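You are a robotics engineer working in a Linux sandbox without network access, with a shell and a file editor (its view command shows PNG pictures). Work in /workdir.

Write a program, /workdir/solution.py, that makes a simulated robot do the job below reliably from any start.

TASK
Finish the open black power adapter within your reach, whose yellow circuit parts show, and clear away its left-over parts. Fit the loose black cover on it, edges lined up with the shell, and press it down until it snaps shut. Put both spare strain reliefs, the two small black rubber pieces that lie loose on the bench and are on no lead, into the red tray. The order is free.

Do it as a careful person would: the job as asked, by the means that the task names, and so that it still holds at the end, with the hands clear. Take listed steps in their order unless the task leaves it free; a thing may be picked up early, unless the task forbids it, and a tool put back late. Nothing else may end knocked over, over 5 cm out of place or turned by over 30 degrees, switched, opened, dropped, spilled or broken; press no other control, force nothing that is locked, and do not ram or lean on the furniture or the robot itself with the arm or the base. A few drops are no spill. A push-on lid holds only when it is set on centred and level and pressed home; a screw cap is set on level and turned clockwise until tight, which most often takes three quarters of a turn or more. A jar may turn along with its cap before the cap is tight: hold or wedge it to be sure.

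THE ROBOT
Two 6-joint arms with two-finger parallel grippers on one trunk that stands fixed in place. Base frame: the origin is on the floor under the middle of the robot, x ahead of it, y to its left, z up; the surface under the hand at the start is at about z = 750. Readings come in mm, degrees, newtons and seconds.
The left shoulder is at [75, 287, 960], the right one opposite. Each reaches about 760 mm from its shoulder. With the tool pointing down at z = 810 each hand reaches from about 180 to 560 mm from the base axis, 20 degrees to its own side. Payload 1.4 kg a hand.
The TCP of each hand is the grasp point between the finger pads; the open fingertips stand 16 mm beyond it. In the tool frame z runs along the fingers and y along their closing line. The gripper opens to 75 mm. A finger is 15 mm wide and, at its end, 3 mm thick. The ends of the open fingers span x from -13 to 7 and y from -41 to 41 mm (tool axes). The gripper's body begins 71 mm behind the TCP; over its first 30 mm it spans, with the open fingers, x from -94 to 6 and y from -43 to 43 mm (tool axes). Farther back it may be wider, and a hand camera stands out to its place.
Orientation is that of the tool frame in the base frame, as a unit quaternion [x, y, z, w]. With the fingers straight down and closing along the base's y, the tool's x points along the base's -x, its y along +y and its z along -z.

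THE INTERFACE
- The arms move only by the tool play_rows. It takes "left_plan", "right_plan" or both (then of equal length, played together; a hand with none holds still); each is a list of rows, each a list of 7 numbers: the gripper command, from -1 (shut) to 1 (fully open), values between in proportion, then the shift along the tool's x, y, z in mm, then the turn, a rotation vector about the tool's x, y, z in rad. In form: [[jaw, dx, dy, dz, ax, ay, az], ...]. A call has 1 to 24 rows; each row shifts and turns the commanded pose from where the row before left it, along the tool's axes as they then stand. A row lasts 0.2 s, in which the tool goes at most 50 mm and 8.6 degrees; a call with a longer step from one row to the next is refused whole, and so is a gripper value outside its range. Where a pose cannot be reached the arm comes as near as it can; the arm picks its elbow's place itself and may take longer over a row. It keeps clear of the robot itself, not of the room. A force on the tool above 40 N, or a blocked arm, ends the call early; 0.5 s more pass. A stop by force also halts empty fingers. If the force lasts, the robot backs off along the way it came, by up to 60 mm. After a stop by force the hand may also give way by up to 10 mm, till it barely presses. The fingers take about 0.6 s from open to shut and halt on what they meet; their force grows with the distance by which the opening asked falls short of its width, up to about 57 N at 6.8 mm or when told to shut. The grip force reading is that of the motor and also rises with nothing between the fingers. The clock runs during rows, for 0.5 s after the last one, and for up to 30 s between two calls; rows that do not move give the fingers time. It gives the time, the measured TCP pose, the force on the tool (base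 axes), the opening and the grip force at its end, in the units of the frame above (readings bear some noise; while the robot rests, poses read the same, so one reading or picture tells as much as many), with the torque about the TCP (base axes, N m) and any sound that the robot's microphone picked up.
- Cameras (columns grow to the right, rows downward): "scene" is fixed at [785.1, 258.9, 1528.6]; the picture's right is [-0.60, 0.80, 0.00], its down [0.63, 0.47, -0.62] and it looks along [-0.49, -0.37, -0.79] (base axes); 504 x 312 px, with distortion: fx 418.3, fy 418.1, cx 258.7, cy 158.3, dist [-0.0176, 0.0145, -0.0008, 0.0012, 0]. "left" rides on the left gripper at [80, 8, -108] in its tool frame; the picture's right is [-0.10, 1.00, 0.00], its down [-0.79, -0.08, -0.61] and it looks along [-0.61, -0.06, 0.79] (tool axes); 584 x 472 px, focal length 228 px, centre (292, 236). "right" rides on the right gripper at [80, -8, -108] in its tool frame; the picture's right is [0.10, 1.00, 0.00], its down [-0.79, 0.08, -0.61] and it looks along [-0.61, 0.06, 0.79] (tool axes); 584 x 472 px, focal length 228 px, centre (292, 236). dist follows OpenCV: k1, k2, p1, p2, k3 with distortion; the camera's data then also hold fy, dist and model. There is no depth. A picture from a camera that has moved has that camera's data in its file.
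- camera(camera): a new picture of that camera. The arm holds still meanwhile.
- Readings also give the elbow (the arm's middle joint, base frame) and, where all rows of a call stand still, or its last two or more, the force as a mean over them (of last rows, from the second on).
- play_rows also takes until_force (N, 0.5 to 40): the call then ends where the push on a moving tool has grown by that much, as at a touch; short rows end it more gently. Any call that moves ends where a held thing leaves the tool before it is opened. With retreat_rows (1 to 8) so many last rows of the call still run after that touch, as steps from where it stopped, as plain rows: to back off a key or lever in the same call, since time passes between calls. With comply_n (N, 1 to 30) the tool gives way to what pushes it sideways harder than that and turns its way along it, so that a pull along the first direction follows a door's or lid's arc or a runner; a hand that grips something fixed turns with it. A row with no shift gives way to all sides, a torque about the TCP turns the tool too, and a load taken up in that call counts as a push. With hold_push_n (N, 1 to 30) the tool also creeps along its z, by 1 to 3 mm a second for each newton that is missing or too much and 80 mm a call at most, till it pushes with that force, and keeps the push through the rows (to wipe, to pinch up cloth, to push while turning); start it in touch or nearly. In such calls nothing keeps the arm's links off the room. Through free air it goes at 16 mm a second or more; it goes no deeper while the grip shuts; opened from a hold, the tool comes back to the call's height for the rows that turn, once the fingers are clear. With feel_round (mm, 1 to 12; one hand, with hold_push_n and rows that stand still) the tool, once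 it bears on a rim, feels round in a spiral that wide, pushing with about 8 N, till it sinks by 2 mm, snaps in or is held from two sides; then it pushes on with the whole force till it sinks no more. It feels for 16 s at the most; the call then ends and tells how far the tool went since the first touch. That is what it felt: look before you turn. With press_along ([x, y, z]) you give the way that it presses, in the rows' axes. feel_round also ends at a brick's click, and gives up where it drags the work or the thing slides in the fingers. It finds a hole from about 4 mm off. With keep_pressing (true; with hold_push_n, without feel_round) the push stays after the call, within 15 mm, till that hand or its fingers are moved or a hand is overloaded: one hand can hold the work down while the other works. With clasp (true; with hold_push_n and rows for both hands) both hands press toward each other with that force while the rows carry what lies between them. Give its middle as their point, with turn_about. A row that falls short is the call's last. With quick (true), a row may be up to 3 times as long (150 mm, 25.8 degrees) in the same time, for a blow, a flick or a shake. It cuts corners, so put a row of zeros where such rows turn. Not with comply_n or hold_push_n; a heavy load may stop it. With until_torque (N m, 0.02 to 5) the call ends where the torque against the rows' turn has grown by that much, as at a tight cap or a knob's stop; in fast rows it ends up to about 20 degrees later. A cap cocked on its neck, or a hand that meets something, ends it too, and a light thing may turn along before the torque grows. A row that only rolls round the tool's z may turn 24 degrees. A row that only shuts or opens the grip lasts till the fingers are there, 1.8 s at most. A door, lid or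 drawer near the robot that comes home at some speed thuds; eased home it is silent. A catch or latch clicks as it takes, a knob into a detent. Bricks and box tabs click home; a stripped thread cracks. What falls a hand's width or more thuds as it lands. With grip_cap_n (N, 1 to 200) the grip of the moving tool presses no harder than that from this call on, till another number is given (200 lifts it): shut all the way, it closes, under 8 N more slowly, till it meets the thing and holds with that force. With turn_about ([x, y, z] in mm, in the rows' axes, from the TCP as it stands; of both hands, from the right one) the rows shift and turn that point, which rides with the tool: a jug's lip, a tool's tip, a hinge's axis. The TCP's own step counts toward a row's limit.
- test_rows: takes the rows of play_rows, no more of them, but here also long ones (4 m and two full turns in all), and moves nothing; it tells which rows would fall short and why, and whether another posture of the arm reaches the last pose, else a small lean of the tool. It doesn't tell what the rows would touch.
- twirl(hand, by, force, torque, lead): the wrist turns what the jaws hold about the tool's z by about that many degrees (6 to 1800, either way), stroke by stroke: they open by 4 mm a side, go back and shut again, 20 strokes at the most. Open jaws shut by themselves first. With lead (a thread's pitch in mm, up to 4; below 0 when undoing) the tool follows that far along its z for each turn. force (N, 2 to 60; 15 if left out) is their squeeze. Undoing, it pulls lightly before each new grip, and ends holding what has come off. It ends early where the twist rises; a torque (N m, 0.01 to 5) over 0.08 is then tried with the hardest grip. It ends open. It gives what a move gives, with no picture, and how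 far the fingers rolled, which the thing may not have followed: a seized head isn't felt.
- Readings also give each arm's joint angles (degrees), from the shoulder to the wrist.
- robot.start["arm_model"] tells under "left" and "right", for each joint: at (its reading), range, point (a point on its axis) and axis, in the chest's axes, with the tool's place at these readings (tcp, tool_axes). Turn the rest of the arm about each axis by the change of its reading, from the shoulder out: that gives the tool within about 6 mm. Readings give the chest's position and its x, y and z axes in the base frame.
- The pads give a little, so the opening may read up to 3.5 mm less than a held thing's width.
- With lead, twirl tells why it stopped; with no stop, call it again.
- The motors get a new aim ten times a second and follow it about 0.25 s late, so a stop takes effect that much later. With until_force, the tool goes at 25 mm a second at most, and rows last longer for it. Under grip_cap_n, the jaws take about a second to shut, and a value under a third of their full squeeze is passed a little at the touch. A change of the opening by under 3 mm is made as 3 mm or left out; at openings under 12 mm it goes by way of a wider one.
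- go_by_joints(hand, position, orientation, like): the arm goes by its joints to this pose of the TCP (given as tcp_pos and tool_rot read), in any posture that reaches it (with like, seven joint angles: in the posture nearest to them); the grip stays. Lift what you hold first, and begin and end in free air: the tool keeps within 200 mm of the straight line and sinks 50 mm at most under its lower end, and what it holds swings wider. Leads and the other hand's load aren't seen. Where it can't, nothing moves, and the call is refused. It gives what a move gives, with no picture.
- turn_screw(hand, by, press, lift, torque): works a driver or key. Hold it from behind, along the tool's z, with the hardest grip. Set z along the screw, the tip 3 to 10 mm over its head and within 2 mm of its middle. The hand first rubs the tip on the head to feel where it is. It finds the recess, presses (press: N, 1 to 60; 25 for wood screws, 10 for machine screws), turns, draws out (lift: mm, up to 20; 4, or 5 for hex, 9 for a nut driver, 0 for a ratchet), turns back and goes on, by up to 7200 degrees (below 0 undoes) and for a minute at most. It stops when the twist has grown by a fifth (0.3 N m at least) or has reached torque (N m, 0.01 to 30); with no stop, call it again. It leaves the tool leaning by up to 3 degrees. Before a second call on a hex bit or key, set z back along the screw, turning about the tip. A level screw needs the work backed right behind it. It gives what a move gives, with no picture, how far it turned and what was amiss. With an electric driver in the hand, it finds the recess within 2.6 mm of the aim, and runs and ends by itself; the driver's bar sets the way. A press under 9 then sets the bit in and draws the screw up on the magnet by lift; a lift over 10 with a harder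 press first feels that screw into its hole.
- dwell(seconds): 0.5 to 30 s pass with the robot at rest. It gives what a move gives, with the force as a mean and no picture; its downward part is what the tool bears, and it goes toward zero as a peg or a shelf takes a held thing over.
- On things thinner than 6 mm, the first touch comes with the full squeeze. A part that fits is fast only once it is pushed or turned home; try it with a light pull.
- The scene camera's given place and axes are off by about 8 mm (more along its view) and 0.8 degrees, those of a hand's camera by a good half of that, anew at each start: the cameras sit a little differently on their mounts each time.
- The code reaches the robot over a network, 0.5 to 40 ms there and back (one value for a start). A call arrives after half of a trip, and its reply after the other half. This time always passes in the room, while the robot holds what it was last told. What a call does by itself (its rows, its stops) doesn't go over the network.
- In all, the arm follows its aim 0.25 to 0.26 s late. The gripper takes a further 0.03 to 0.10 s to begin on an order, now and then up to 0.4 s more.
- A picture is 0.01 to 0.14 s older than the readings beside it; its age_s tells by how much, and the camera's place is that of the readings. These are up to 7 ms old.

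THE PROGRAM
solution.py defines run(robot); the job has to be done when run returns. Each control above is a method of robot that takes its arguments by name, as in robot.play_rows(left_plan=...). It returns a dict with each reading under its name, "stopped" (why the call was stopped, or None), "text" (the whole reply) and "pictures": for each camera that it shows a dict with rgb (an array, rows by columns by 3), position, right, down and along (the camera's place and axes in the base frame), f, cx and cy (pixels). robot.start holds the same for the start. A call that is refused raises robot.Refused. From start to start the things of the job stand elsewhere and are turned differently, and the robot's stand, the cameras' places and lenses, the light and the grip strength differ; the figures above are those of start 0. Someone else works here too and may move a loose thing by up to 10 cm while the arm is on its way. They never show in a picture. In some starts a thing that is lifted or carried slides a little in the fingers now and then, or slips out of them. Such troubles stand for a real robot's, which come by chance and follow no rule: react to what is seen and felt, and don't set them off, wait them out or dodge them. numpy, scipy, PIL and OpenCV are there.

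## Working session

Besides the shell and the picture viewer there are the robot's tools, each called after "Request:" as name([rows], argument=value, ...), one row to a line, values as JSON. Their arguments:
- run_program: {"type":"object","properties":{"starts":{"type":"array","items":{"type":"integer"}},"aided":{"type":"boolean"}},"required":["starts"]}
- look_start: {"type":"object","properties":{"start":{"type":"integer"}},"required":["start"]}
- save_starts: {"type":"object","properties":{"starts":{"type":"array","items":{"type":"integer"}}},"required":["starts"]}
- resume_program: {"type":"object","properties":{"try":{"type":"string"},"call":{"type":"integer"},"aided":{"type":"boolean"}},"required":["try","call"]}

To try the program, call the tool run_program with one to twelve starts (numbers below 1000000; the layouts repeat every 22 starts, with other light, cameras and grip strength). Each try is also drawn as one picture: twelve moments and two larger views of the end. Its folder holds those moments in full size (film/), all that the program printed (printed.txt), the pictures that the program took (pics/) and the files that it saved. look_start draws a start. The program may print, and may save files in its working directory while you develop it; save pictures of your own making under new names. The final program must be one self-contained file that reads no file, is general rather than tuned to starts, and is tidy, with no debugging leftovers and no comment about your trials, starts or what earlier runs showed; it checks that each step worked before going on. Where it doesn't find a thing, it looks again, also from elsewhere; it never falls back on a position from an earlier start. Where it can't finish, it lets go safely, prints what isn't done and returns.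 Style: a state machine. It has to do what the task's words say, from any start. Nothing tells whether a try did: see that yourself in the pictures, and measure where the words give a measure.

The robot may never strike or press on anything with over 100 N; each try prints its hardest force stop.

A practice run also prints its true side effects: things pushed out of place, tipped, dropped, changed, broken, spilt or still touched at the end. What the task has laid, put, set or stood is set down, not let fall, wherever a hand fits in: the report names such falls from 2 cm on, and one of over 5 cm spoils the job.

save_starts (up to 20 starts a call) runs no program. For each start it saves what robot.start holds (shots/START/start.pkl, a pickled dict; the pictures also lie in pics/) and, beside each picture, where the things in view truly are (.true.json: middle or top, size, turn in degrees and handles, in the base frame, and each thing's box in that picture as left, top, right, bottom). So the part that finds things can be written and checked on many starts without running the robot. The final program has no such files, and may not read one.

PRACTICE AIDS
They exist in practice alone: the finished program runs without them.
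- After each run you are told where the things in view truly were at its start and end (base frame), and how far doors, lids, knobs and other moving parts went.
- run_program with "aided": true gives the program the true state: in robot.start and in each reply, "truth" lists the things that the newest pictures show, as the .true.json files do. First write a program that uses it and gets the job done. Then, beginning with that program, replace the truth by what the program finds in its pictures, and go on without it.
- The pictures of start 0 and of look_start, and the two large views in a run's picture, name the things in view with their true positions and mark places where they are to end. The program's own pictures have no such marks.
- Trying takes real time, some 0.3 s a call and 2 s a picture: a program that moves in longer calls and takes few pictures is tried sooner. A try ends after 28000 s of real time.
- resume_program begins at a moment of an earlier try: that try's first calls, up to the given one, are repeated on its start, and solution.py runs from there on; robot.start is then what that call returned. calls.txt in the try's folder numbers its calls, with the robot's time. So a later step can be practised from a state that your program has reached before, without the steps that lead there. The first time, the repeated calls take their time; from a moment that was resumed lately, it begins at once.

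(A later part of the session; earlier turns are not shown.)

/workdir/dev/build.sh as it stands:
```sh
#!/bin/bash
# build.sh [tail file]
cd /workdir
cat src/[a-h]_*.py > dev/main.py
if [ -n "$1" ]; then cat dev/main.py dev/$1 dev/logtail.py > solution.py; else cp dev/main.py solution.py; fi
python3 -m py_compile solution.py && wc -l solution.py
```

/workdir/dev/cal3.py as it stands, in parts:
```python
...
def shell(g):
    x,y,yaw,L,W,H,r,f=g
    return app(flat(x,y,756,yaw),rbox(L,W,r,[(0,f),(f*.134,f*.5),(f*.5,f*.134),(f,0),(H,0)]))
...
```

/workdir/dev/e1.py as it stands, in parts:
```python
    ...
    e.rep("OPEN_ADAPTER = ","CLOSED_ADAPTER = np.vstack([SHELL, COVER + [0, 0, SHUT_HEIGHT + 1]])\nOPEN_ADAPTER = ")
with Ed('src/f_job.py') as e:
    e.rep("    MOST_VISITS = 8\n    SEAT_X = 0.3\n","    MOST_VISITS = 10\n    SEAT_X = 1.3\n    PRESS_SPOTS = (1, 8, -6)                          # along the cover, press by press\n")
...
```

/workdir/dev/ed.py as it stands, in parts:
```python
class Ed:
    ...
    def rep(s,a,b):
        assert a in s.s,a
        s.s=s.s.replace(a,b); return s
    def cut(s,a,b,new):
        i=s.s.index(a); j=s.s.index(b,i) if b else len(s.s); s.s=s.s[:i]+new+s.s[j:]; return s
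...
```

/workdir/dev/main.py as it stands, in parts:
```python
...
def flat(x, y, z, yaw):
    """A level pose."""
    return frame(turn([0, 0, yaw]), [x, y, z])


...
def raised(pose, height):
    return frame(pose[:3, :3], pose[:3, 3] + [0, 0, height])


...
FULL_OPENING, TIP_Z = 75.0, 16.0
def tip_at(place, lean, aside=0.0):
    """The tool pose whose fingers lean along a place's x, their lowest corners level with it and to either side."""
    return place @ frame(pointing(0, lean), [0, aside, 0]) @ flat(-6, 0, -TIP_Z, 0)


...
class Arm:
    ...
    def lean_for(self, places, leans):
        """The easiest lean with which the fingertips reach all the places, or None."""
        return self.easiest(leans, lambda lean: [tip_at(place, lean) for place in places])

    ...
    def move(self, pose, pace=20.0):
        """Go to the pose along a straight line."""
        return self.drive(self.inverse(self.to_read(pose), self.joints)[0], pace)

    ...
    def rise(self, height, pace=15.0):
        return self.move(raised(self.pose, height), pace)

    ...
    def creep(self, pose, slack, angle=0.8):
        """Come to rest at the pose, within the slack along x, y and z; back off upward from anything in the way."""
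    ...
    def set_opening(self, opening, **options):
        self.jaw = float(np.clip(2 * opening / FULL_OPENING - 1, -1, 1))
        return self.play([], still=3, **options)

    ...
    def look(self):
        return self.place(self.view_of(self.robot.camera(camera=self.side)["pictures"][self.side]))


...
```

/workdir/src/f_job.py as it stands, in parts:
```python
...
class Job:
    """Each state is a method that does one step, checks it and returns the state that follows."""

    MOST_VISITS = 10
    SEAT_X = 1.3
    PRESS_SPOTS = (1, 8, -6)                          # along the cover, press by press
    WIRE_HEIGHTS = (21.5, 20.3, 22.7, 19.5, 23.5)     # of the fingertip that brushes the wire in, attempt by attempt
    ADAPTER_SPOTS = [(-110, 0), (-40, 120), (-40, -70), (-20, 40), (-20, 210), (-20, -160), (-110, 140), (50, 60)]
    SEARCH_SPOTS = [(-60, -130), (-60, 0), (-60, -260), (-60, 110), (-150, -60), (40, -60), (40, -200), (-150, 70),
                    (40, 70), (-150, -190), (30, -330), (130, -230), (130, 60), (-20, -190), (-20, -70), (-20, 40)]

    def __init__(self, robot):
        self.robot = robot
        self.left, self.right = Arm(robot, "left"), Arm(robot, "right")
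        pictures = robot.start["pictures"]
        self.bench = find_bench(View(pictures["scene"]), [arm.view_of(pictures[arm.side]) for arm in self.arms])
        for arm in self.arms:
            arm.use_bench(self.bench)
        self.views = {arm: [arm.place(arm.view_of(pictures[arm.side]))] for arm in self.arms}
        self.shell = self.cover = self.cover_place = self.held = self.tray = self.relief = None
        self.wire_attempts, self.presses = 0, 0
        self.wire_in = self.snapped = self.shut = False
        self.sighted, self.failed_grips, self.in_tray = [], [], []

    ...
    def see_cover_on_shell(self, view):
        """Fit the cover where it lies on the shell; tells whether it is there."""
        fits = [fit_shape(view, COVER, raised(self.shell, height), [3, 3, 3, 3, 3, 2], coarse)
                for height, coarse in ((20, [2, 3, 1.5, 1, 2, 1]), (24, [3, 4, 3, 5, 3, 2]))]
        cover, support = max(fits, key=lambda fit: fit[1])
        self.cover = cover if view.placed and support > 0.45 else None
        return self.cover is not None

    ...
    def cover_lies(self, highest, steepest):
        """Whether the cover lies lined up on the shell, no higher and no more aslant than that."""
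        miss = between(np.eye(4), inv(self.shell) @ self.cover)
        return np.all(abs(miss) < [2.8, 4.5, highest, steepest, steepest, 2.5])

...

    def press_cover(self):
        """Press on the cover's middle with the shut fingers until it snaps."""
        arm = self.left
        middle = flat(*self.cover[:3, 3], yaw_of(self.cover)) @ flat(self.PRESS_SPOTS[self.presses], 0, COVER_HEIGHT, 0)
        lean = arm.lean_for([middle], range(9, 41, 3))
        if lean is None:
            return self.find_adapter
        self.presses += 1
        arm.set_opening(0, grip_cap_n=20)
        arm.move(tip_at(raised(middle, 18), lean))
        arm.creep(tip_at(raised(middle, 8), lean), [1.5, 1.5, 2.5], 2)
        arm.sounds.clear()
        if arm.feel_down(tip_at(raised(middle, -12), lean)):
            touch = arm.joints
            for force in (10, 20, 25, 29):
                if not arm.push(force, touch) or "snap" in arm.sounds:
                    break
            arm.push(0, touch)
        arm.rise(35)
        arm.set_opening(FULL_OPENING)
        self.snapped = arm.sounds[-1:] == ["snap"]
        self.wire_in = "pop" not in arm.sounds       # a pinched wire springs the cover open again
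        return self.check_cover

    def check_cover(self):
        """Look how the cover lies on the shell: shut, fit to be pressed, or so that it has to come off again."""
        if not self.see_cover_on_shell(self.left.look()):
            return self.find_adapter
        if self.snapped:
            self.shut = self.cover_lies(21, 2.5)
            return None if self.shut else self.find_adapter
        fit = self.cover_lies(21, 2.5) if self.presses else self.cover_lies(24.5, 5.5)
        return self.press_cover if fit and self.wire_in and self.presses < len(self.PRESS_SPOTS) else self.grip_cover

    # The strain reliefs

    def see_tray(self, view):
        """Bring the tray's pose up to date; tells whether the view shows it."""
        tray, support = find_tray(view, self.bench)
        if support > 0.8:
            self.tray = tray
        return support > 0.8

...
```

```bash
cd /workdir; cat src/d_things.py src/e_reliefs.py; cat dev/trace.py dev/res.py dev/tr.sh dev/logtail.py dev/ed.py
```

```text
# -------------------------------------------------------------- the things

def yellow(rgb):
    r, g, b = np.moveaxis(rgb, -1, 0)
    return (g > 0.85 * r) & (g < 1.2 * r) & (g - b > 0.2 * g) & (g > 110)


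def black(rgb):
    r, g, b = np.moveaxis(rgb, -1, 0)
    return (r < 180) & (r - b < 0.2 * r + 8) & (g - (r + b) / 2 < 0.06 * g + 6)


def long_axis(blob):
    """The middle of a blob's least rectangle, the yaw of its long side, and its sides."""
    middle, sides, angle = cv2.minAreaRect(blob.astype(np.float32))
    return np.array(middle), wrapped(angle + 90 * (sides[1] > sides[0]), 180), sorted(sides, reverse=True)


def within_reach(spot, bench):
    return norm(apply(bench, [*spot[:2], 0])[:2]) < 780


def shell_clutter(view, shell):
    """Pixels at which the circuit parts, the lead and the boards' white face break the shell's outline."""
    parts = box((-46, 48), (-25, 25), (SHELL_HEIGHT, PARTS_HEIGHT))
    lead = box((-74, -48), LEAD_EXIT + np.array([-6.5, 4.5]), (12, 22))
    face = box([BOARDS_NEAR], shell[1, 3] + np.array([-80, 80]), (BENCH_Z, BOARD_Z))
    return view.silhouette(apply(shell, parts), 1) | view.silhouette(apply(shell, lead), 1) | view.silhouette(face, 3)


def rim_offset(view, shell):
    """How far along the shell its near rim, a light line over the even end wall, shows from its place; or None."""
    offsets = np.arange(-12, 8.8, 0.1)
    pixels = view.project(apply(shell, box(NEAR_RIM + offsets, range(-9, 20), [SHELL_HEIGHT])))
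    if not view.shows(pixels).all() or not -200 < apply(inv(shell), view.pose[:3, 3])[0] < -80:
        return None
    r, _, b = (sample(view.rgb, pixels) * view.gain).T
    grey = np.maximum(b - 2 * np.maximum(r - 1.15 * b, 0), 0)      # low on the circuit board and on the bench
    profile = np.percentile(grey.reshape(len(offsets), -1), 25, axis=1)
    model = np.interp(np.arange(-5, 1.8, 0.1), (-1.3, -0.2, 0.2, 1.4), (0, 1, 1, -0.4))
    match = cv2.matchTemplate(np.float32(profile[None]), np.float32(model[None]), cv2.TM_CCOEFF_NORMED)[0]
    return offsets[match.argmax()] + 5 if match.max() > 0.8 else None


def fit_shell(view, shell, spread, coarse=None, hidden=0):
    """Fit the open shell; spread and coarse are given as x, y, yaw."""
    def fit(pose, steps, first=None):
        steps, first = (None if given is None else np.insert(given, 2, [0, 0, 0]) for given in (steps, first))
        return fit_shape(view, SHELL, pose, steps, first, hidden | shell_clutter(view, pose))

    shell, support = fit(shell, spread, coarse)
    offset = rim_offset(view, shell)
    return (shell, support) if offset is None else fit(shell @ flat(offset, 0, 0, 0), [0, *spread[1:]])


def find_shell(view, bench):
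    """The open adapter's pose, found by its yellow transformer, or None."""
    tops, rims = TopView(view, BOARD_Z + 30), TopView(view, BOARD_Z + 12)
    case = cv2.GaussianBlur(np.float32(woodiness(rims.rgb) < 0.5) * (rims.rgb[..., 0] < 120), (0, 0), 2)
    band = rounded_box(CASE_LENGTH, CASE_WIDTH, 6, [(0, 3)])[:, :2]
    band = np.vstack([band * share + np.roll(band, 1, axis=0) * (1 - share) for share in np.linspace(0, 1, 9)])
    found = []
    for blob in tops.blobs(opened(closed(yellow(tops.rgb), 3), 11)):
        if not 450 < len(blob) < 2200 or not within_reach(blob.mean(axis=0), bench):
            continue
        poses = [flat(*blob.mean(axis=0), BOARD_Z, yaw) @ flat(-TRANSFORMER[0], -TRANSFORMER[1], 0, 0)
                 for yaw in range(-88, 90, 4)]

        def fit(pose):
            inside, outside = ((band * scale @ pose[:2, :2].T + pose[:2, 3] - rims.origin)[:, ::-1]
                               for scale in (1, [1.25, 1.45]))
            return np.mean(sample(case, inside) - sample(case, outside))

        found.append(fit_shell(view, max(poses, key=fit), [5, 5, 3], [4, 4, 3]))
    return max(found, key=lambda fit: fit[1]) if found else (None, 0.0)


def wire_contrast(view, shell):
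    """How clearly the dark output wire crosses the pale circuit board on its way to the shell's side."""
    lines = box(np.arange(-42, -28, 0.5), range(-21, -16), [19]).reshape(-1, 5, 3)
    light = brightness(sample(view.rgb, view.project(apply(shell, lines))))
    return np.median(cv2.morphologyEx(light, cv2.MORPH_BLACKHAT, np.ones((9, 1), np.uint8))[4:-4].max(axis=0))


def find_cases(view, bench, shape, shell=None):
    """Smooth black boxes of the adapter's size that lie flat on the bench: poses and supports, the best first."""
    top = TopView(view, BOARD_Z + shape[:, 2].max() - 4)
    mask = black(top.rgb)
    if shell is not None:
        mask &= sample(view.silhouette(apply(shell, OPEN_ADAPTER)), top.pixels) == 0
    found = []
    for blob in top.blobs(opened(closed(mask, 3), 37)):
        middle, yaw, _ = long_axis(blob)
        if 2500 < len(blob) < 14000 and within_reach(middle, bench):
            ground = ground_under(flat(*middle, 0, yaw))
            found.append(fit_shape(view, shape, flat(*middle, ground, yaw), [5, 5, 1, 1, 1, 3], [7, 7, 0, 0, 0, 5]))
    return sorted(found, key=lambda fit: -fit[1])


def find_tray(view, bench):
    """The red tray's pose, and how well its silhouette matches the red patch."""
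    top = TopView(view, TRAY_RIM_Z, xs=(-220, 400))
    blobs = [blob for blob in top.blobs(closed(redness(top.rgb) > 0.5, 15))
             if len(blob) > 12000 and within_reach(blob.mean(axis=0), bench)]
    if not blobs:
        return None, 0.0
    middle, yaw, sides = long_axis(blobs[0])
    red = redness(view.rgb * view.gain)
    fits = []
    # Part of the tray may be out of sight, so each corner of the red patch is tried as one of the tray's.
    for quarter, seen in ((0, sides), (90, sides[::-1])):
        for corner in box((-1, 1), (-1, 1), [0]) * (np.r_[seen, 0] / 2 - TRAY.max(axis=0)):
            tray, _ = fit_shape(view, TRAY, flat(*middle, BENCH_Z, yaw + quarter) @ flat(*corner, 0),
                                [9, 9, 0, 0, 0, 5], [10, 10, 0, 0, 0, 5], image=np.float32(255 - 255 * red))
            inside, around = (view.silhouette(apply(tray, TRAY), margin) > view.hidden for margin in (0, 30))
            fits.append((tray, np.sum(inside & (red > 0.5)) / (np.sum(inside | around & (red > 0.5)) + 1)))
    return max(fits, key=lambda fit: fit[1])

# ------------------------------------------------------ the strain reliefs

def brightness(rgb):
    """On a log scale, so that an edge counts alike on light and on dark ground."""
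    return np.log(0.4 * rgb[..., 0] + 0.6 * rgb[..., 1] + 8).astype(np.float32)


def resting(view, point):
    """Where a relief lies that shows at this point: in the groove, on the boards or beside them."""
    eye = view.pose[:3, 3]
    groove, boards, bench = (eye + (point - eye) * (ground + RELIEF_HEIGHT - eye[2]) / (point[2] - eye[2])
                             for ground in (GROOVE_Z, BOARD_Z, BENCH_Z))
    return groove if abs(groove[0]) < GROOVE_HALF - 2 else boards if BOARDS_NEAR < boards[0] < BOARDS_FAR else bench


def fit_relief(view, spot, reach=5):
    """Fit a strain relief near a spot: its pose, the contrast of its outline, and its support."""
    image = 100 * brightness(view.rgb * view.gain)
    shifts = box(range(-reach, reach + 1), range(-reach, reach + 1), [0])[:, None]
    scale = view.focal / apply(inv(view.pose), spot)[2]
    found = []
    for yaw in range(0, 360, 15):
        points, normals = outline(view, RELIEF, flat(*spot, yaw))
        pixels = view.project(apply(flat(*spot, yaw), points) + shifts)
        rise = sample(image, pixels + (1 + scale) * normals) - sample(image, pixels - 0.8 * normals)
        contrast = (np.clip(rise, -30, 60) * view.shows(pixels)).mean(axis=1)
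        found.append((contrast.max(), yaw, spot + shifts[contrast.argmax(), 0]))
    contrast, yaw, spot = max(found, key=lambda fit: fit[0])
    pose, support = fit_shape(view, RELIEF, flat(*resting(view, spot), yaw), [2, 2, 0, 0, 0, 10], image=image)
    return pose, contrast, support


class Ground(TopView):
    """The bench near a camera, and what lies on it. Bare, the bench looks alike all along its length."""

    def __init__(self, view):
        super().__init__(view, BOARD_Z + 1, xs=(-260, 330), ys=(-480, 380))
        self.view = view
        self.valid &= (self.distance < 480) & (self.x > BENCH_EDGE)
        self.light = brightness(self.rgb)
        self.usual = np.ma.median(np.ma.array(self.light, mask=~self.valid), axis=1).filled(0)[:, None]
        self.darkening = (self.usual - self.light) * self.valid
        self.dark = black(self.rgb) & (self.darkening > 0.5)
        self.cases = np.zeros_like(self.dark)
        for blob in self.blobs(opened(self.dark, 7)):
            self.cases[tuple((blob - self.origin).T)] = len(blob) > 600
        self.cases = closed(self.cases, 33)
        wood = (self.x > TRIM_EDGE) & (self.x < BOARDS_FAR) & (abs(self.x - BENCH_LINES[:, :1, None]).min(axis=0) > 6)
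        self.cloth = wood & (abs(self.x) > GROOVE_HALF) & (woodiness(self.rgb) < 0.2) & (self.rgb[..., 0] < 235)
        self.cloth = opened(self.cloth & ~self.dark & self.valid, 7)

    def specks(self):
        """Spots that are darker than the bench to either side of them."""
        dips = cv2.morphologyEx(self.light, cv2.MORPH_BLACKHAT, np.ones((1, 35), np.uint8))
        dips = cv2.GaussianBlur(np.minimum(dips, 0.8) * self.valid, (0, 0), 3.5)
        peaks = (dips == cv2.dilate(dips, disk(15))) & (dips > np.where(self.usual > 4.5, 0.4, 0.22))
        blocked = self.cases | ~self.valid & (self.x > BENCH_EDGE)
        peaks &= ~grown(blocked, 10) & (self.distance < 2 * (self.eye[2] - BOARD_Z))
        return [resting(self.view, np.r_[cell + self.origin, self.height]) for cell in np.argwhere(peaks)]

    def covered_by(self, relief, margin):
        return sample(self.view.silhouette(apply(relief, RELIEF), margin), self.pixels) > 0

    def on_lead(self, relief):
        """Whether a thin dark line runs on from an end, as it does from the plug and from a fitted relief."""
        lines = np.minimum(self.darkening, cv2.morphologyEx(self.light, cv2.MORPH_BLACKHAT, disk(11)))
        fan = np.array([[(x, y, -2) for y in np.linspace(-1, 1, 21) * (0.45 * x - 2.5)] for x in range(13, 28)])
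        ahead, back = (np.percentile(self.behind(lines, apply(relief, fan * [side, 1, 1])).max(axis=1), 20)
                       for side in (1, -1))
        return ahead > 0.3 + 0.3 * (abs(relief[0, 3]) < GROOVE_HALF) or back > 0.7

    def lies_free(self, relief):
        """Whether it is black, on no lead, and has bare bench round it."""
        colour = np.median(self.behind(self.rgb, apply(relief, box(range(-8, 4), (-1, 0, 1), [0]))), axis=0)
        own = self.covered_by(relief, 2)
        ring = grown(own, 4) & ~own
        odd = (abs(self.darkening) > 0.75) | self.cloth | (redness(self.rgb) > 0.5)
        return black(colour) and colour[0] < 90 and odd[ring].mean() < 0.13 and not self.on_lead(relief)

    def reliefs(self):
        """The poses of the loose strain reliefs, the clearest first."""
        found = []
        fits = [fit_relief(self.view, spot) for spot in self.specks()]
        for pose, contrast, support in sorted(fits, key=lambda fit: -fit[1] * fit[2]):
            apart = all(norm(pose[:2, 3] - other[:2, 3]) > 17 for other in found)
            if contrast > 30 and support > 0.42 and apart and BENCH_EDGE + 2 < pose[0, 3] < 280 and self.lies_free(pose):
                found.append(pose)
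        return found

    def heights(self, without=None):
        """How high the bench, or whatever lies there, reaches at each spot."""
        heights = cv2.dilate(np.float32(surface_height(self.x)), disk(3))
        dark = self.dark if without is None else self.dark & ~self.covered_by(without, 4)
        for mask, margin, top in ((dark, 2, heights + 5), (opened(dark, 5), 2, heights + 11), (self.cloth, 3, heights + 12),
                                  (self.cases, 3, BOARD_Z + 40), (opened(redness(self.rgb) > 0.5, 9), 10, TRAY_RIM_Z)):
            heights = np.where(grown(mask & self.valid, margin), np.maximum(heights, top), heights)
        return heights

    def intrusion(self, heights, points):
        """How deep the deepest of these points would sink into something."""
        cells = np.clip(np.round(points[..., :2] - self.origin).astype(int), 0, np.array(heights.shape) - 1)
        return np.maximum(heights[cells[..., 0], cells[..., 1]] - points[..., 2], 0).max(axis=-1)


def plan_grip(arm, ground, relief, tried=()):
    """The best grip on a relief, across it or by its ends: the tool's pose, its opening and the yaw; or None."""
    heights, middle = ground.heights(relief), relief[:3, 3] - [0, 0, RELIEF_HEIGHT]
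    grips = []
    for yaw in np.r_[0, 180, yaw_of(relief) + np.arange(0, 360, 10)]:
        offset = yaw - yaw_of(relief)
        place = flat(*middle, yaw)
        lean = arm.lean_for([raised(place, 50)], range(0, 41, 5)) if abs(wrapped(offset, 90)) < 35 else None
        if lean is None:
            continue
        extent = (RELIEF @ turn([0, 0, offset]))[:, 1]
        awkward = (0.08 * abs(wrapped(offset, 90)) + 1.2 * (abs(wrapped(offset, 180)) > 45) + 0.04 * lean
                   + 0.06 * max(arm.GOOD_BEND - arm.bend(tip_at(place, lean)), 0)
                   + 0.004 * abs(wrapped(yaw - arm.heading(middle)))
                   + sum(abs(wrapped(yaw - old, 180)) < 25 for old in tried))
        for gaps in box((3, 5, 8), (3, 5, 8), [0])[:, :2]:
            low, high = extent.min() - gaps[0], extent.max() + gaps[1]
            points = hand_points(high - low)
            for ahead in range(-5, 7):
                pose = tip_at(place @ flat(ahead + 0.09 * lean - 6, (low + high) / 2, 0, 0), lean)
                depth = ground.intrusion(heights, apply(pose, points))
                grips.append((awkward + np.sum(3 / gaps) + 0.04 * ahead ** 2 + depth, depth, pose, high - low, yaw))
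    grips = [grip for grip in grips if grip[1] < 7]
    return min(grips, key=lambda grip: grip[0])[2:] if grips else None


def reliefs_in(view, tray):
    """Where small black things lie on the tray's floor, in the tray's frame."""
    top = TopView(view, TRAY_FLOOR_Z + RELIEF_HEIGHT, xs=(-220, 400))
    floor = np.all(abs((np.dstack([top.x, top.y]) - tray[:2, 3]) @ tray[:2, :2]) < TRAY_FLOOR, axis=2)
    tint = (top.rgb[..., 0] - top.rgb[..., 1]) / (top.rgb[..., 0] + 30)
    dark = (tint < 0.42) & (top.rgb[..., 0] < 130) & closed(redness(top.rgb) > 0.5, 31)
    return [apply(inv(tray), [*blob.mean(axis=0), 0])[:2] for blob in top.blobs(opened(dark & floor, 3))
            if 40 < len(blob) < 600]


def plan_release(arm, tray, taken):
    """A tool pose on the tray's floor, well clear of its rim and of what lies in it; or None."""
    poses, hand = [], hand_points(30)
    for spot in box(range(-60, 61, 15), range(-36, 37, 12), [TRAY_FLOOR_Z - BENCH_Z]):
        apart = min([40] + [norm(spot[:2] - other) for other in taken])
        for lean in range(0, 41, 8):
            pose = tip_at(flat(*apply(tray, spot), arm.heading(apply(tray, spot))), lean)
            points = apply(inv(tray) @ pose, hand)
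            beside = abs(np.min(TRAY_FLOOR + 10 - abs(points[:, :2]), axis=1)) - 7
            clearance = min(np.maximum(beside, points[:, 2] + BENCH_Z - TRAY_RIM_Z).min(), 20)
            bend = min(arm.bend(raised(pose, 75)), arm.GOOD_BEND) if clearance > 3 and apart > 22 else 0
            if bend > arm.LEAST_BEND:
                poses.append((clearance + 0.5 * (bend + apart) - 0.1 * lean - 0.05 * norm(spot[:2]), pose))
    return max(poses, key=lambda pose: pose[0])[1] if poses else None

# ---- development only
import os as _os
def P(p): return np.r_[p[:3,3], Rotation.from_matrix(p[:3,:3]).as_rotvec(degrees=True)]
def F(p): return '(%.1f %.1f %.1f y%.1f)' % (*p[:3,3], yaw_of(p)) if p is not None else None
def _truth(job):
    for n,k,r in job.robot.log[::-1]:
        if r.get('truth'): return r['truth']
    return []
def _wire(job):
    T=_truth(job); a=[u for u in T if u['name']=='closed power adapter']
    for t in T:
        if t['name']=='output wire' and a:
            return np.int32(apply(inv(flat(*a[0]['centre'][:2], 756, a[0]['yaw'] + 90)), t['corners']).round()).tolist()
_last={}
def _wrap(cls,name,show):
    f=getattr(cls,name)
    def g(self,*a,**k):
        r=f(self,*a,**k); t=show(self,r,*a)
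        if t: print(t)
        return r
    g.__name__=name; setattr(cls,name,g)
def _state(name):
    f=getattr(Job,name)
    def g(self):
        print('== %s #%d' % (name,len(self.robot.log)-1))
        _pickle.dump((name,{k:v for k,v in vars(self).items() if k not in('robot','left','right','views','ground')},[{k:v for k,v in vars(a).items() if k!='robot'} for a in self.arms]),open('state%d.pkl'%(len(self.robot.log)-1),'wb'))
        return f(self)
    g.__name__=name; setattr(Job,name,g)
for _n in 'find_adapter tuck_wire grip_cover line_up_cover check_seat seat_cover lay_cover_aside press_cover check_cover check_tray find_relief grip_relief place_relief'.split():
    if hasattr(Job,_n): _state(_n)
_VIEWS=[]
def _keep(self,v):
    v.tool,v.opening,v.side,v.call=self.pose,self.opening,self.side,len(self.robot.log)-1
    d={k:x for k,x in vars(v).items() if k not in('warmth','lightness')}; d['rgb']=np.uint8(v.rgb); _VIEWS.append(d); _last['view']=d
    return None if v.placed else '  unplaced #%d'%v.call
_wrap(Arm,'look',_keep)
_wrap(Arm,'calibrate',lambda s,r,v:'  mount %s %s'%(s.calibrated,between(s.nominal_mount,s.mount)[:3]))
_wrap(Arm,'creep',lambda s,r,p,*a:None if r else '  creep failed %s F%.1f'%(between(s.pose,p),s.force[2]))
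_wrap(Arm,'feel_down',lambda s,r,*a:'  feel %s tip z %.1f'%(r,apply(s.pose,[6,0,16])[2]))
_wrap(Arm,'set_opening',lambda s,r,w:'  grip %.1f'%s.opening if w==0 and s.opening>1 else None)
def _shell(s,r,v,*a):
    _last['view']['shell']=s.shell; _last['view']['wire']=_wire(s)
    if not r: return '  no shell #%d'%v.call
    if s.left.pose[2,3]<BOARD_Z+70 and not s.left.holding: return '  shell %s tip %s wire %.2f %s'%(F(s.shell),apply(inv(s.shell)@s.left.pose,[6,-37.5,16]),wire_contrast(v,s.shell),(_wire(s) or ['?'])[0::3])
_wrap(Job,'see_shell',_shell)
_wrap(Job,'see_cover',lambda s,r,v:None if r else '  no cover #%d'%v.call)
def _on(s,r,v):
    _last['view']['shell']=s.shell
    if r: _last['view']['held']=inv(s.left.pose)@s.cover
    return '  #%d on shell %s truth %s'%(v.call,P(inv(s.shell)@s.cover) if r else None,true_rel(s))
_wrap(Job,'see_cover_on_shell',_on)
def _held(s,r,v):
    _last['view']['shell']=s.shell; _last['view']['held']=s.held
    return '  #%d below %s rel %s shell %s'%(v.call,r,P(inv(s.shell)@s.left.pose@s.held),F(s.shell))
_wrap(Job,'see_shell_below',_held)
def _held2(s,r,v):
    _last['view']['shell']=s.shell; _last['view']['held']=s.held
    return None if r else '  #%d held not seen'%v.call
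_wrap(Job,'see_held_cover',_held2)
def true_rel(job):
    T={t['name']:t for t in _truth(job)}; a=T.get('closed power adapter'); k=T.get('adapter cover')
    if not (a and k): return None
    return '%s yaw %d tilt %d | adapter %s %d %d'%(apply(inv(flat(*a['centre'][:2],765.5,a['yaw']+90)),k['centre']),k['yaw']-a['yaw'],k['tilt'],a['centre'][:2],a['yaw'],a['tilt'])
def _tray(s,r,v):
    if 'view' in _last and getattr(v,'call',0): _last['view']['tray']=s.tray
    return None if r else '  no tray'
_wrap(Job,'see_tray',_tray)
_wrap(Job,'see_relief',lambda s,r,*a:'  relief %s %s'%(r,F(s.relief)))
_pg=plan_grip
def plan_grip(*a):
    g=_pg(*a); print('  plan',g and 'lean %d open %d skew %d'%(tilt_of(g[0]),g[1],wrapped(g[2]-yaw_of(a[2])))); return g
_fr=fit_relief
def fit_relief(view,spot,reach=None):
    r=_fr(view,spot,reach or 5)
    if reach: print('  refit %s c%d s%.2f'%(F(r[0]),r[1],r[2]))
    return r
_ri=reliefs_in
def reliefs_in(view,tray):
    r=_ri(view,tray); print('  tray %s has %s'%(F(tray),np.int32(r).tolist())); return r
_run0=run
import builtins as _b
_out=open('trace.txt','w')
def print(*a):
    _b.print(*a,file=_out,flush=True)
    if str(a[0]).startswith(('Not done','Traceback','calls')): _b.print(*a)
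def run(robot):
    try: _run0(robot)
    finally:
        _pickle.dump(_VIEWS,open('views.pkl','wb')); print('calls',len(robot.log),'pictures',len(_VIEWS))
import glob as _glob
def resumed(robot,run,call=None):
    if call is None:
        clocks={int(l.split()[0]):float(l.split()[1]) for l in open(f'/workdir/runs/{run}/calls.txt') if l[0].isdigit()}
        calls=[int(f.split('state')[-1][:-4]) for f in _glob.glob(f'/workdir/runs/{run}/state*.pkl')]
        call=min(calls,key=lambda c:abs(clocks.get(c,0)-robot.start['clock']))
    name,J,A=_pickle.load(open(f'/workdir/runs/{run}/state{call}.pkl','rb')); print('resumed at',call,name)
    job=Job.__new__(Job); vars(job).update(J); job.robot=robot; arms=[]
    for d in A:
        a=Arm.__new__(Arm); vars(a).update(d); a.robot=robot; arms.append(a)
    job.left,job.right=arms; job.views={a:[] for a in arms}
    return job,getattr(job,name)
#!/bin/bash
# short trace
cut -c1-${W:-150} /workdir/runs/$1/trace.txt | awk '/below True/{l=$0; n++; next} /^  no (shell|cover)/{m++; next} {if(l!=""){print l " (" n ")"; l=""; n=0} if(m){print "  (" m " misses)"; m=0} print}' | grep -v "^  shell (\|^  mount" | head -${2:-70}


# ---- development only
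import pickle as _pickle, traceback as _tb
np.set_printoptions(precision=1, suppress=True, linewidth=200)
class _Logged:
    def __init__(self, robot):
        self._robot, self.start, self.Refused, self.log = robot, robot.start, robot.Refused, [("start", {}, robot.start)]
    def __getattr__(self, name):
        def call(**kw):
            reply = getattr(self._robot, name)(**kw)
            self.log.append((name, kw, reply))
            extra = [l for l in reply["text"].split("\n") if not l.startswith(("left_", "right_", "chest", "clock", "left joints", "right joints", "taken", "went by", "stops so far"))]
            if extra: print("   #%d %s:" % (len(self.log) - 1, name), " | ".join(extra)[:300])
            return reply
        return call
_run = run
def run(robot):
    logged = _Logged(robot)
    try:
        _run(logged)
    except Exception:
        print(_tb.format_exc())
    finally:
        _pickle.dump(logged.log, open("log.pkl", "wb"))
class Ed:
    def __init__(s,p): s.p='/workdir/'+p; s.s=open(s.p).read()
    def rep(s,a,b):
        assert a in s.s,a
        s.s=s.s.replace(a,b); return s
    def cut(s,a,b,new):
        i=s.s.index(a); j=s.s.index(b,i) if b else len(s.s); s.s=s.s[:i]+new+s.s[j:]; return s
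    def __enter__(s): return s
    def __exit__(s,t,*a):
        if t is None: open(s.p,'w').write(s.s)
```

```bash
cd /workdir/dev && python3 - <<'E'
from ed import Ed
with Ed('src/f_job.py') as e:
    e.rep("MOST_VISITS = 10","MOST_VISITS = 12")
    e.rep("PRESS_SPOTS = (1, 8, -6) ","PRESS_SPOTS = (1, 4, -2) ")
    e.rep("self.wire_attempts, self.presses = 0, 0","self.wire_attempts = self.presses = self.pops = 0")
    e.rep("""                self.presses = 0
                return self.check_cover""","""                self.presses = self.pops = 0
                return self.check_cover""")
    e.rep('''    def press_cover(self):''','''    def square_cover(self):
        """Squeeze cover and shell together by their long sides, so that the cover's edge drops over the lip."""
        arm = self.left
        self.shell[1, 3] = self.cover[1, 3]
        lean = arm.lean_for([raised(self.shell, 30)], range(10, 41, 3))
        if lean is None:
            return self.find_adapter
        grip = tip_at(self.shell @ flat(-3, 0, 7, 0), lean)
        arm.set_opening(FULL_OPENING)
        arm.move(raised(grip, 17), 8)
        if arm.creep(grip, [3, 1.2, 1.5], 1.2):
            arm.set_opening(0, grip_cap_n=25)
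            arm.set_opening(FULL_OPENING)
        arm.rise(50, 10)
        if not self.see_cover_on_shell(arm.look()):
            return self.find_adapter
        return self.press_cover if self.cover_lies(24.5, 5.5) else self.grip_cover

    def press_cover(self):''')
    e.rep("""        self.wire_in = "pop" not in arm.sounds       # a pinched wire springs the cover open again
""","""        self.pops += "pop" in arm.sounds
        self.wire_in = self.pops < 2       # a pinched wire springs the cover open every time
""")
    e.cut("        fit = self.cover_lies(21, 2.5) if self.presses","    # The strain reliefs","""        fit = self.wire_in and self.presses < len(self.PRESS_SPOTS) and self.cover_lies(27, 10)
        return self.square_cover if fit else self.grip_cover

""")
with Ed('dev/trace.py') as e:
    e.rep("lay_cover_aside press_cover","lay_cover_aside square_cover press_cover")
E
./build.sh trace.py
```

```text
1640 solution.py
```

Request:
run_program(starts=[44,53], aided=true)

```text
start 44: the program ran to its end; ended at 1184 s after 1062 calls; force stops 0; side effects: none; picture: runs/053_start44/film.png
truly, at the start (base frame, mm): closed power adapter middle [489.0, 14.0, 772.0], turned -133.0 degrees; spare strain relief middle [321.0, 74.0, 754.0], turned -130.0 degrees; red reject tray middle [573.0, -148.0, 775.0], turned -135.0 degrees; spare strain relief middle [376.0, -85.0, 760.0], turned 163.0 degrees; white rag middle [220.0, -131.0, 762.0], its own corners [[306.0, -111.0, 760.0], [252.0, -137.0, 753.0], [191.0, -226.0, 758.0], [138.0, -41.0, 742.0]], 49% lying open; strain relief middle [435.0, 41.0, 773.0], turned -133.0 degrees; output lead middle [420.0, 99.0, 756.0]; white rag middle [366.0, -364.0, 764.0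], its own corners [[446.0, -328.0, 755.0], [387.0, -353.0, 751.0], [265.0, -423.0, 753.0], [365.0, -242.0, 751.0]], 40% lying open; coiled lead middle [471.0, 180.0, 755.0], turned 47.0 degrees; plug lead middle [496.0, 226.0, 752.0]; adapter cover middle [559.0, 78.0, 765.0], turned -135.0 degrees; barrel plug middle [547.0, 260.0, 755.0], turned -135.0 degrees
truly, at the end (base frame, mm): closed power adapter middle [487.0, 15.0, 772.0], turned -134.0 degrees; spare strain relief middle [321.0, 74.0, 754.0], turned -130.0 degrees; red reject tray middle [573.0, -148.0, 775.0], turned -135.0 degrees; spare strain relief middle [556.0, -170.0, 758.0], turned 103.0 degrees; white rag middle [366.0, -364.0, 764.0], its own corners [[446.0, -328.0, 755.0], [387.0, -353.0, 751.0], [265.0, -423.0, 753.0], [365.0, -242.0, 751.0]], 40% lying open; plug lead middle [496.0, 226.0, 752.0]; coiled lead middle [471.0, 180.0, 755.0], turned 47.0 degrees; barrel plug middle [547.0, 260.0, 755.0], turned -135.0 degrees; output lead middle [418.0, 100.0, 756.0]; white rag middle [220.0, -131.0, 762.0], its own corners [[306.0, -111.0, 760.0], [252.0, -137.0, 753.0], [191.0, -226.0, 758.0], [138.0, -41.0, 742.0]], 49% lying open; strain relief middle [434.0, 43.0, 774.0], turned -131.0 degrees; adapter cover middle [487.0, 15.0, 784.0], turned -134.0 degrees; aluminium profile middle [707.0, -240.0, 770.0], turned -133.0 degrees
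truly, parts that move: desk fan speed dial turns from 0 (shut) to 120 (open) degrees: 0 at the start, 0 to 0 on the way, 0 at the end; desk fan vanes turns from 0 (shut) to 180 (open) degrees: -0 at the start, -0 to -0 on the way, -0 at the end
Not done: 1 of the 2 spare strain reliefs lie in the tray.
calls 1063 pictures 305

start 53: the program ran to its end; ended at 515 s after 520 calls; force stops 0; side effects: none; picture: runs/053_start53/film.png
truly, at the start (base frame, mm): closed power adapter middle [559.0, 14.0, 772.0], turned -133.0 degrees; spare strain relief middle [440.0, -4.0, 754.0], turned -170.0 degrees; red reject tray middle [579.0, -204.0, 775.0], turned -130.0 degrees; spare strain relief middle [475.0, -38.0, 760.0], turned -170.0 degrees; white rag middle [291.0, -131.0, 762.0], its own corners [[376.0, -111.0, 760.0], [322.0, -137.0, 753.0], [262.0, -226.0, 758.0], [209.0, -41.0, 742.0]], 49% lying open; output lead middle [490.0, 99.0, 756.0]; strain relief middle [506.0, 41.0, 773.0], turned -133.0 degrees; coiled lead middle [542.0, 180.0, 755.0], turned 47.0 degrees; white rag middle [436.0, -364.0, 764.0], its own corners [[517.0, -328.0, 755.0], [457.0, -353.0, 751.0], [336.0, -423.0, 753.0], [435.0, -242.0, 751.0]], 40% lying open; plug lead middle [566.0, 226.0, 752.0]; adapter cover middle [629.0, 78.0, 765.0], turned -135.0 degrees; barrel plug middle [618.0, 260.0, 755.0], turned -135.0 degrees
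truly, at the end (base frame, mm): closed power adapter middle [561.0, 13.0, 772.0], turned -133.0 degrees; spare strain relief middle [534.0, -221.0, 758.0], turned -77.0 degrees; red reject tray middle [579.0, -204.0, 775.0], turned -130.0 degrees; spare strain relief middle [564.0, -227.0, 758.0], turned -84.0 degrees; white rag middle [436.0, -364.0, 764.0], its own corners [[517.0, -328.0, 755.0], [457.0, -353.0, 751.0], [336.0, -423.0, 753.0], [435.0, -242.0, 751.0]], 40% lying open; white rag middle [291.0, -131.0, 762.0], its own corners [[376.0, -111.0, 760.0], [322.0, -137.0, 753.0], [262.0, -226.0, 758.0], [209.0, -41.0, 742.0]], 49% lying open; plug lead middle [566.0, 226.0, 752.0]; coiled lead middle [542.0, 180.0, 755.0], turned 47.0 degrees; output lead middle [491.0, 98.0, 756.0]; barrel plug middle [618.0, 260.0, 755.0], turned -135.0 degrees; strain relief middle [508.0, 41.0, 773.0], turned -133.0 degrees; adapter cover middle [561.0, 13.0, 784.0], turned -133.0 degrees
truly, parts that move: desk fan vanes turns from 0 (shut) to 180 (open) degrees: -0 at the start, -0 to -0 on the way, -0 at the end; desk fan speed dial turns from 0 (shut) to 120 (open) degrees: 0 at the start, 0 to 0 on the way, 0 at the end
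Not done: the adapter's cover is not snapped shut.
calls 521 pictures 99
```

```bash
cd /workdir; dev/tr.sh 053_start53 100; echo; dev/tr.sh 053_start44 130
```

```text
== find_adapter #4
  (1 misses)
== tuck_wire #11
== grip_cover #42
  grip 57.5
== line_up_cover #71
  #106 below True rel [ 1.5  0.  37.1 -0.1  0.2  0.4] shell (-18.4 0.0 758.0 y2.1) (4)
== seat_cover #106
  #121 below True rel [ 1.3 -0.6 26.2  0.1 -0.1 -0.1] shell (-19.0 0.3 758.0 y2.1) (1)
  creep failed [ 0.7  0.9  0.8 -0.  -0.1  0.1] F-0.2
  #171 below True rel [ 1.1 -0.5 25.5  0.1 -0.1 -0. ] shell (-18.9 0.5 758.0 y2.1) (2)
== check_cover #173
  #174 on shell [ 0.9 -0.6 18.5 -0.1 -0.4 -0.4] truth [-0.   0.  19.5] yaw 0 tilt 0 | adapter [559.0, 14.0] -133 0
== square_cover #174
  grip 57.7
  #199 on shell [ 1.3 -0.5 18.2 -0.2 -0.3 -0.4] truth [-0.   0.  19.5] yaw 0 tilt 0 | adapter [559.0, 14.0] -133 0
== press_cover #199
  feel True tip z 795.5
   #234 play_rows: heard: snap
== check_cover #237
  #238 on shell [ 4.1  0.9 16.8 -0.6  0.1 -0.3] truth [ 0.   0.  18.5] yaw 0 tilt 0 | adapter [561.0, 13.0] -133 0
== find_adapter #238
  (11 misses)
== find_adapter #260
  (2 misses)
== grip_cover #267
  (1 misses)
== find_adapter #271
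  (2 misses)
== grip_cover #279
  (1 misses)
== find_adapter #283
  (2 misses)
== grip_cover #291
  (1 misses)
== find_adapter #295
  (12 misses)
== find_adapter #317
  (2 misses)
== grip_cover #324
== find_adapter #324
  (2 misses)
== grip_cover #331
  (1 misses)
== find_adapter #335
  (2 misses)
== grip_cover #343
  (1 misses)
== find_adapter #347
  (2 misses)
== grip_cover #355
== find_adapter #355
  (12 misses)
== find_adapter #376
  (12 misses)
== check_tray #399
  tray (149.6 -137.6 750.0 y-85.0) has []
== find_relief #403
  relief True (-39.2 -88.3 760.0 y149.2)
== grip_relief #410
  plan lean 0 open 26 skew -180
  refit (-39.0 -89.5 760.0 y145.7) c47 s0.80
  refit (-38.9 -89.8 760.0 y146.3) c44 s0.81
  feel True tip z 758.4
  grip 9.2
== place_relief #440
  tray (149.9 -134.5 750.0 y-84.9) has []
  tray (148.7 -134.8 750.0 y-85.2) has []
  feel True tip z 755.5
== check_tray #460
  tray (149.5 -133.2 750.0 y-85.0) has [[23, 7]]
== find_relief #464
  relief True (-88.4 -89.3 754.0 y148.3)
== grip_relief #467
  plan lean 0 open 26 skew -180
  refit (-88.3 -90.2 754.0 y145.2) c45 s0.83
  refit (-88.4 -90.2 754.0 y146.8) c44 s0.74
  feel True tip z 751.8
  grip 9.2
== place_relief #495
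  tray (149.8 -134.2 750.0 y-84.9) has [[23, 7]]
  tray (149.0 -133.9 750.0 y-85.2) has [[23, 8]]
  feel True tip z 756.1
== check_tray #514
  tray (149.6 -133.0 750.0 y-85.0) has [[38, -19], [23, 7]]
Not done: the adapter's cover is not snapped shut.
calls 521 pictures 99

== find_adapter #4
  (1 misses)
== tuck_wire #11
== grip_cover #37
  grip 57.3
== line_up_cover #55
  #118 below True rel [ 2.3 -0.  39.5  0.1 -2.6  0.1] shell (-17.2 -7.1 756.4 y1.9) (4)
  creep failed [ 0.5  0.3  0.9 -0.1  0.3  0. ] F-1.0
  #279 below True rel [ 1.4 -0.5 39.4  0.1 -1.8  0.4] shell (-18.8 -5.6 756.4 y1.9) (6)
== lay_cover_aside #298
  feel True tip z 758.6
== find_adapter #309
== grip_cover #313
  grip 57.3
== line_up_cover #331
  #351 below True rel [ 1.6  0.2 38.6  0.1 -0.6  0. ] shell (-19.1 -7.0 756.6 y0.8) (2)
== seat_cover #351
  #388 below True rel [ 1.2 -0.2 26.3  0.1 -0.5  0. ] shell (-19.1 -6.5 756.6 y0.8) (1)
== check_cover #390
  #391 on shell [ 0.7 -0.7 21.4 -3.1 -3.9  0.2] truth [-0.   0.  22.5] yaw 0 tilt 4 | adapter [487.0, 15.0] -134 0
== square_cover #391
  grip 58.1
  #409 on shell [ 1.4 -0.1 18.8 -0.3 -0.1  0.1] truth [-0.   0.  19.5] yaw 0 tilt 0 | adapter [487.0, 15.0] -134 0
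== press_cover #409
  feel True tip z 795.1
   #434 play_rows: heard: snap
== check_cover #437
  #438 on shell [ 1.5  2.1 17.4  0.1 -0.2  0.1] truth [-0.   0.  18.5] yaw 0 tilt 0 | adapter [487.0, 15.0] -134 0
== check_tray #441
  tray (156.3 -52.2 750.0 y-90.0) has []
== find_relief #445
  relief False (-177.8 -73.2 754.0 y-177.9)
  relief True (-25.8 -144.5 760.0 y119.8)
== grip_relief #454
  plan lean 0 open 26 skew 0
  refit (-26.1 -146.2 760.0 y116.8) c55 s0.96
  refit (-26.3 -145.9 760.0 y118.8) c54 s0.75
  feel True tip z 757.4
  grip 8.6
== place_relief #490
  tray (156.3 -51.2 750.0 y-89.9) has []
  tray (156.0 -50.7 750.0 y-90.0) has []
  feel True tip z 759.1
== check_tray #509
  tray (155.8 -50.5 750.0 y-90.0) has [[26, 4]]
== find_relief #513
  relief False (-178.0 -71.1 754.0 y-178.5)
  relief False (-177.7 -68.3 754.0 y-176.8)
  relief False (-177.4 -69.9 754.0 y-177.1)
  relief False (-177.0 -73.3 754.0 y-177.7)
  relief False (-176.9 -75.9 754.0 y179.9)
  relief False (-176.9 -71.6 754.0 y-178.0)
  relief False (-176.5 -69.5 754.0 y-176.1)
== check_tray #560
  tray (155.2 -51.8 750.0 y-89.9) has [[27, 4]]
== find_relief #563
  relief False (-177.9 -70.9 754.0 y-178.1)
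  relief False (-177.6 -68.7 754.0 y-176.4)
  relief False (-177.9 -69.7 754.0 y-177.9)
  relief False (-176.1 -73.0 754.0 y-176.1)
  relief False (-176.5 -74.9 754.0 y-165.7)
  relief False (-176.5 -71.8 754.0 y-178.2)
  relief False (-176.5 -69.3 754.0 y-175.1)
== check_tray #610
  tray (155.7 -51.4 750.0 y-89.8) has [[27, 4]]
== find_relief #613
  relief False (-178.0 -71.0 754.0 y-175.9)
  relief False (-177.7 -69.0 754.0 y-176.4)
  relief False (-177.6 -69.7 754.0 y-177.3)
  relief False (-177.8 -73.2 754.0 y-177.6)
  relief False (-177.3 -75.7 754.0 y-179.2)
  relief False (-176.6 -72.2 754.0 y-175.4)
  relief False (-176.4 -69.2 754.0 y-176.9)
== check_tray #660
  tray (155.2 -51.3 750.0 y-89.9) has [[27, 4]]
== find_relief #663
  relief False (-178.1 -70.4 754.0 y-177.8)
  relief False (-177.7 -68.7 754.0 y-176.9)
  relief False (-177.7 -69.9 754.0 y-176.5)
  relief False (-177.5 -73.0 754.0 y-176.8)
  relief False (-176.8 -75.2 754.0 y-178.1)
  relief False (-176.7 -71.3 754.0 y-176.4)
  relief False (-176.6 -69.4 754.0 y-176.0)
== check_tray #710
  tray (155.4 -51.5 750.0 y-89.9) has [[27, 4]]
== find_relief #713
  relief False (-178.0 -71.4 754.0 y-176.2)
  relief False (-176.4 -68.6 754.0 y-175.7)
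  relief False (-177.5 -69.9 754.0 y-176.9)
  relief False (-174.0 -74.9 754.0 y-175.7)
  relief False (-176.6 -75.9 754.0 y-178.7)
  relief False (-176.5 -71.3 754.0 y-176.7)
  relief False (-176.6 -69.6 754.0 y-175.7)
== check_tray #760
  tray (155.2 -51.3 750.0 y-89.9) has [[27, 4]]
== find_relief #763
  relief False (-177.9 -71.3 754.0 y-175.3)
  relief False (-177.7 -69.0 754.0 y-176.8)
  relief False (-176.1 -70.1 754.0 y-175.7)
  relief False (-177.0 -73.3 754.0 y-178.3)
  relief False (-177.2 -76.4 754.0 y179.3)
  relief False (-176.8 -71.4 754.0 y-176.4)
  relief False (-176.7 -69.3 754.0 y-176.7)
== check_tray #810
  tray (155.9 -51.6 750.0 y-89.8) has [[27, 5]]
== find_relief #813
  relief False (-178.0 -70.5 754.0 y-178.5)
  relief False (-177.7 -68.7 754.0 y-176.4)
  relief False (-177.5 -69.7 754.0 y-177.1)
  relief False (-175.1 -73.1 754.0 y-176.8)
  relief False (-177.2 -75.1 754.0 y-178.0)
  relief False (-176.5 -71.7 754.0 y-176.6)
  relief False (-177.1 -69.3 754.0 y-177.0)
== check_tray #860
  tray (156.4 -51.4 750.0 y-89.6) has [[27, 4]]
== find_relief #863
  relief False (-178.0 -70.9 754.0 y-178.1)
  relief False (-176.5 -68.6 754.0 y-174.9)
  relief False (-177.7 -69.9 754.0 y-177.9)
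  relief False (-177.6 -73.2 754.0 y-178.5)
  relief False (-177.1 -75.1 754.0 y-178.9)
  relief False (-176.7 -71.3 754.0 y-176.6)
  relief False (-176.5 -69.3 754.0 y-175.5)
== check_tray #910
  tray (155.9 -51.3 750.0 y-89.7) has [[27, 4]]
== find_relief #913
  relief False (-178.1 -70.8 754.0 y-177.4)
  relief False (-176.5 -68.8 754.0 y-175.7)
  relief False (-176.1 -70.0 754.0 y-175.5)
  relief False (-175.2 -74.1 754.0 y-178.1)
```

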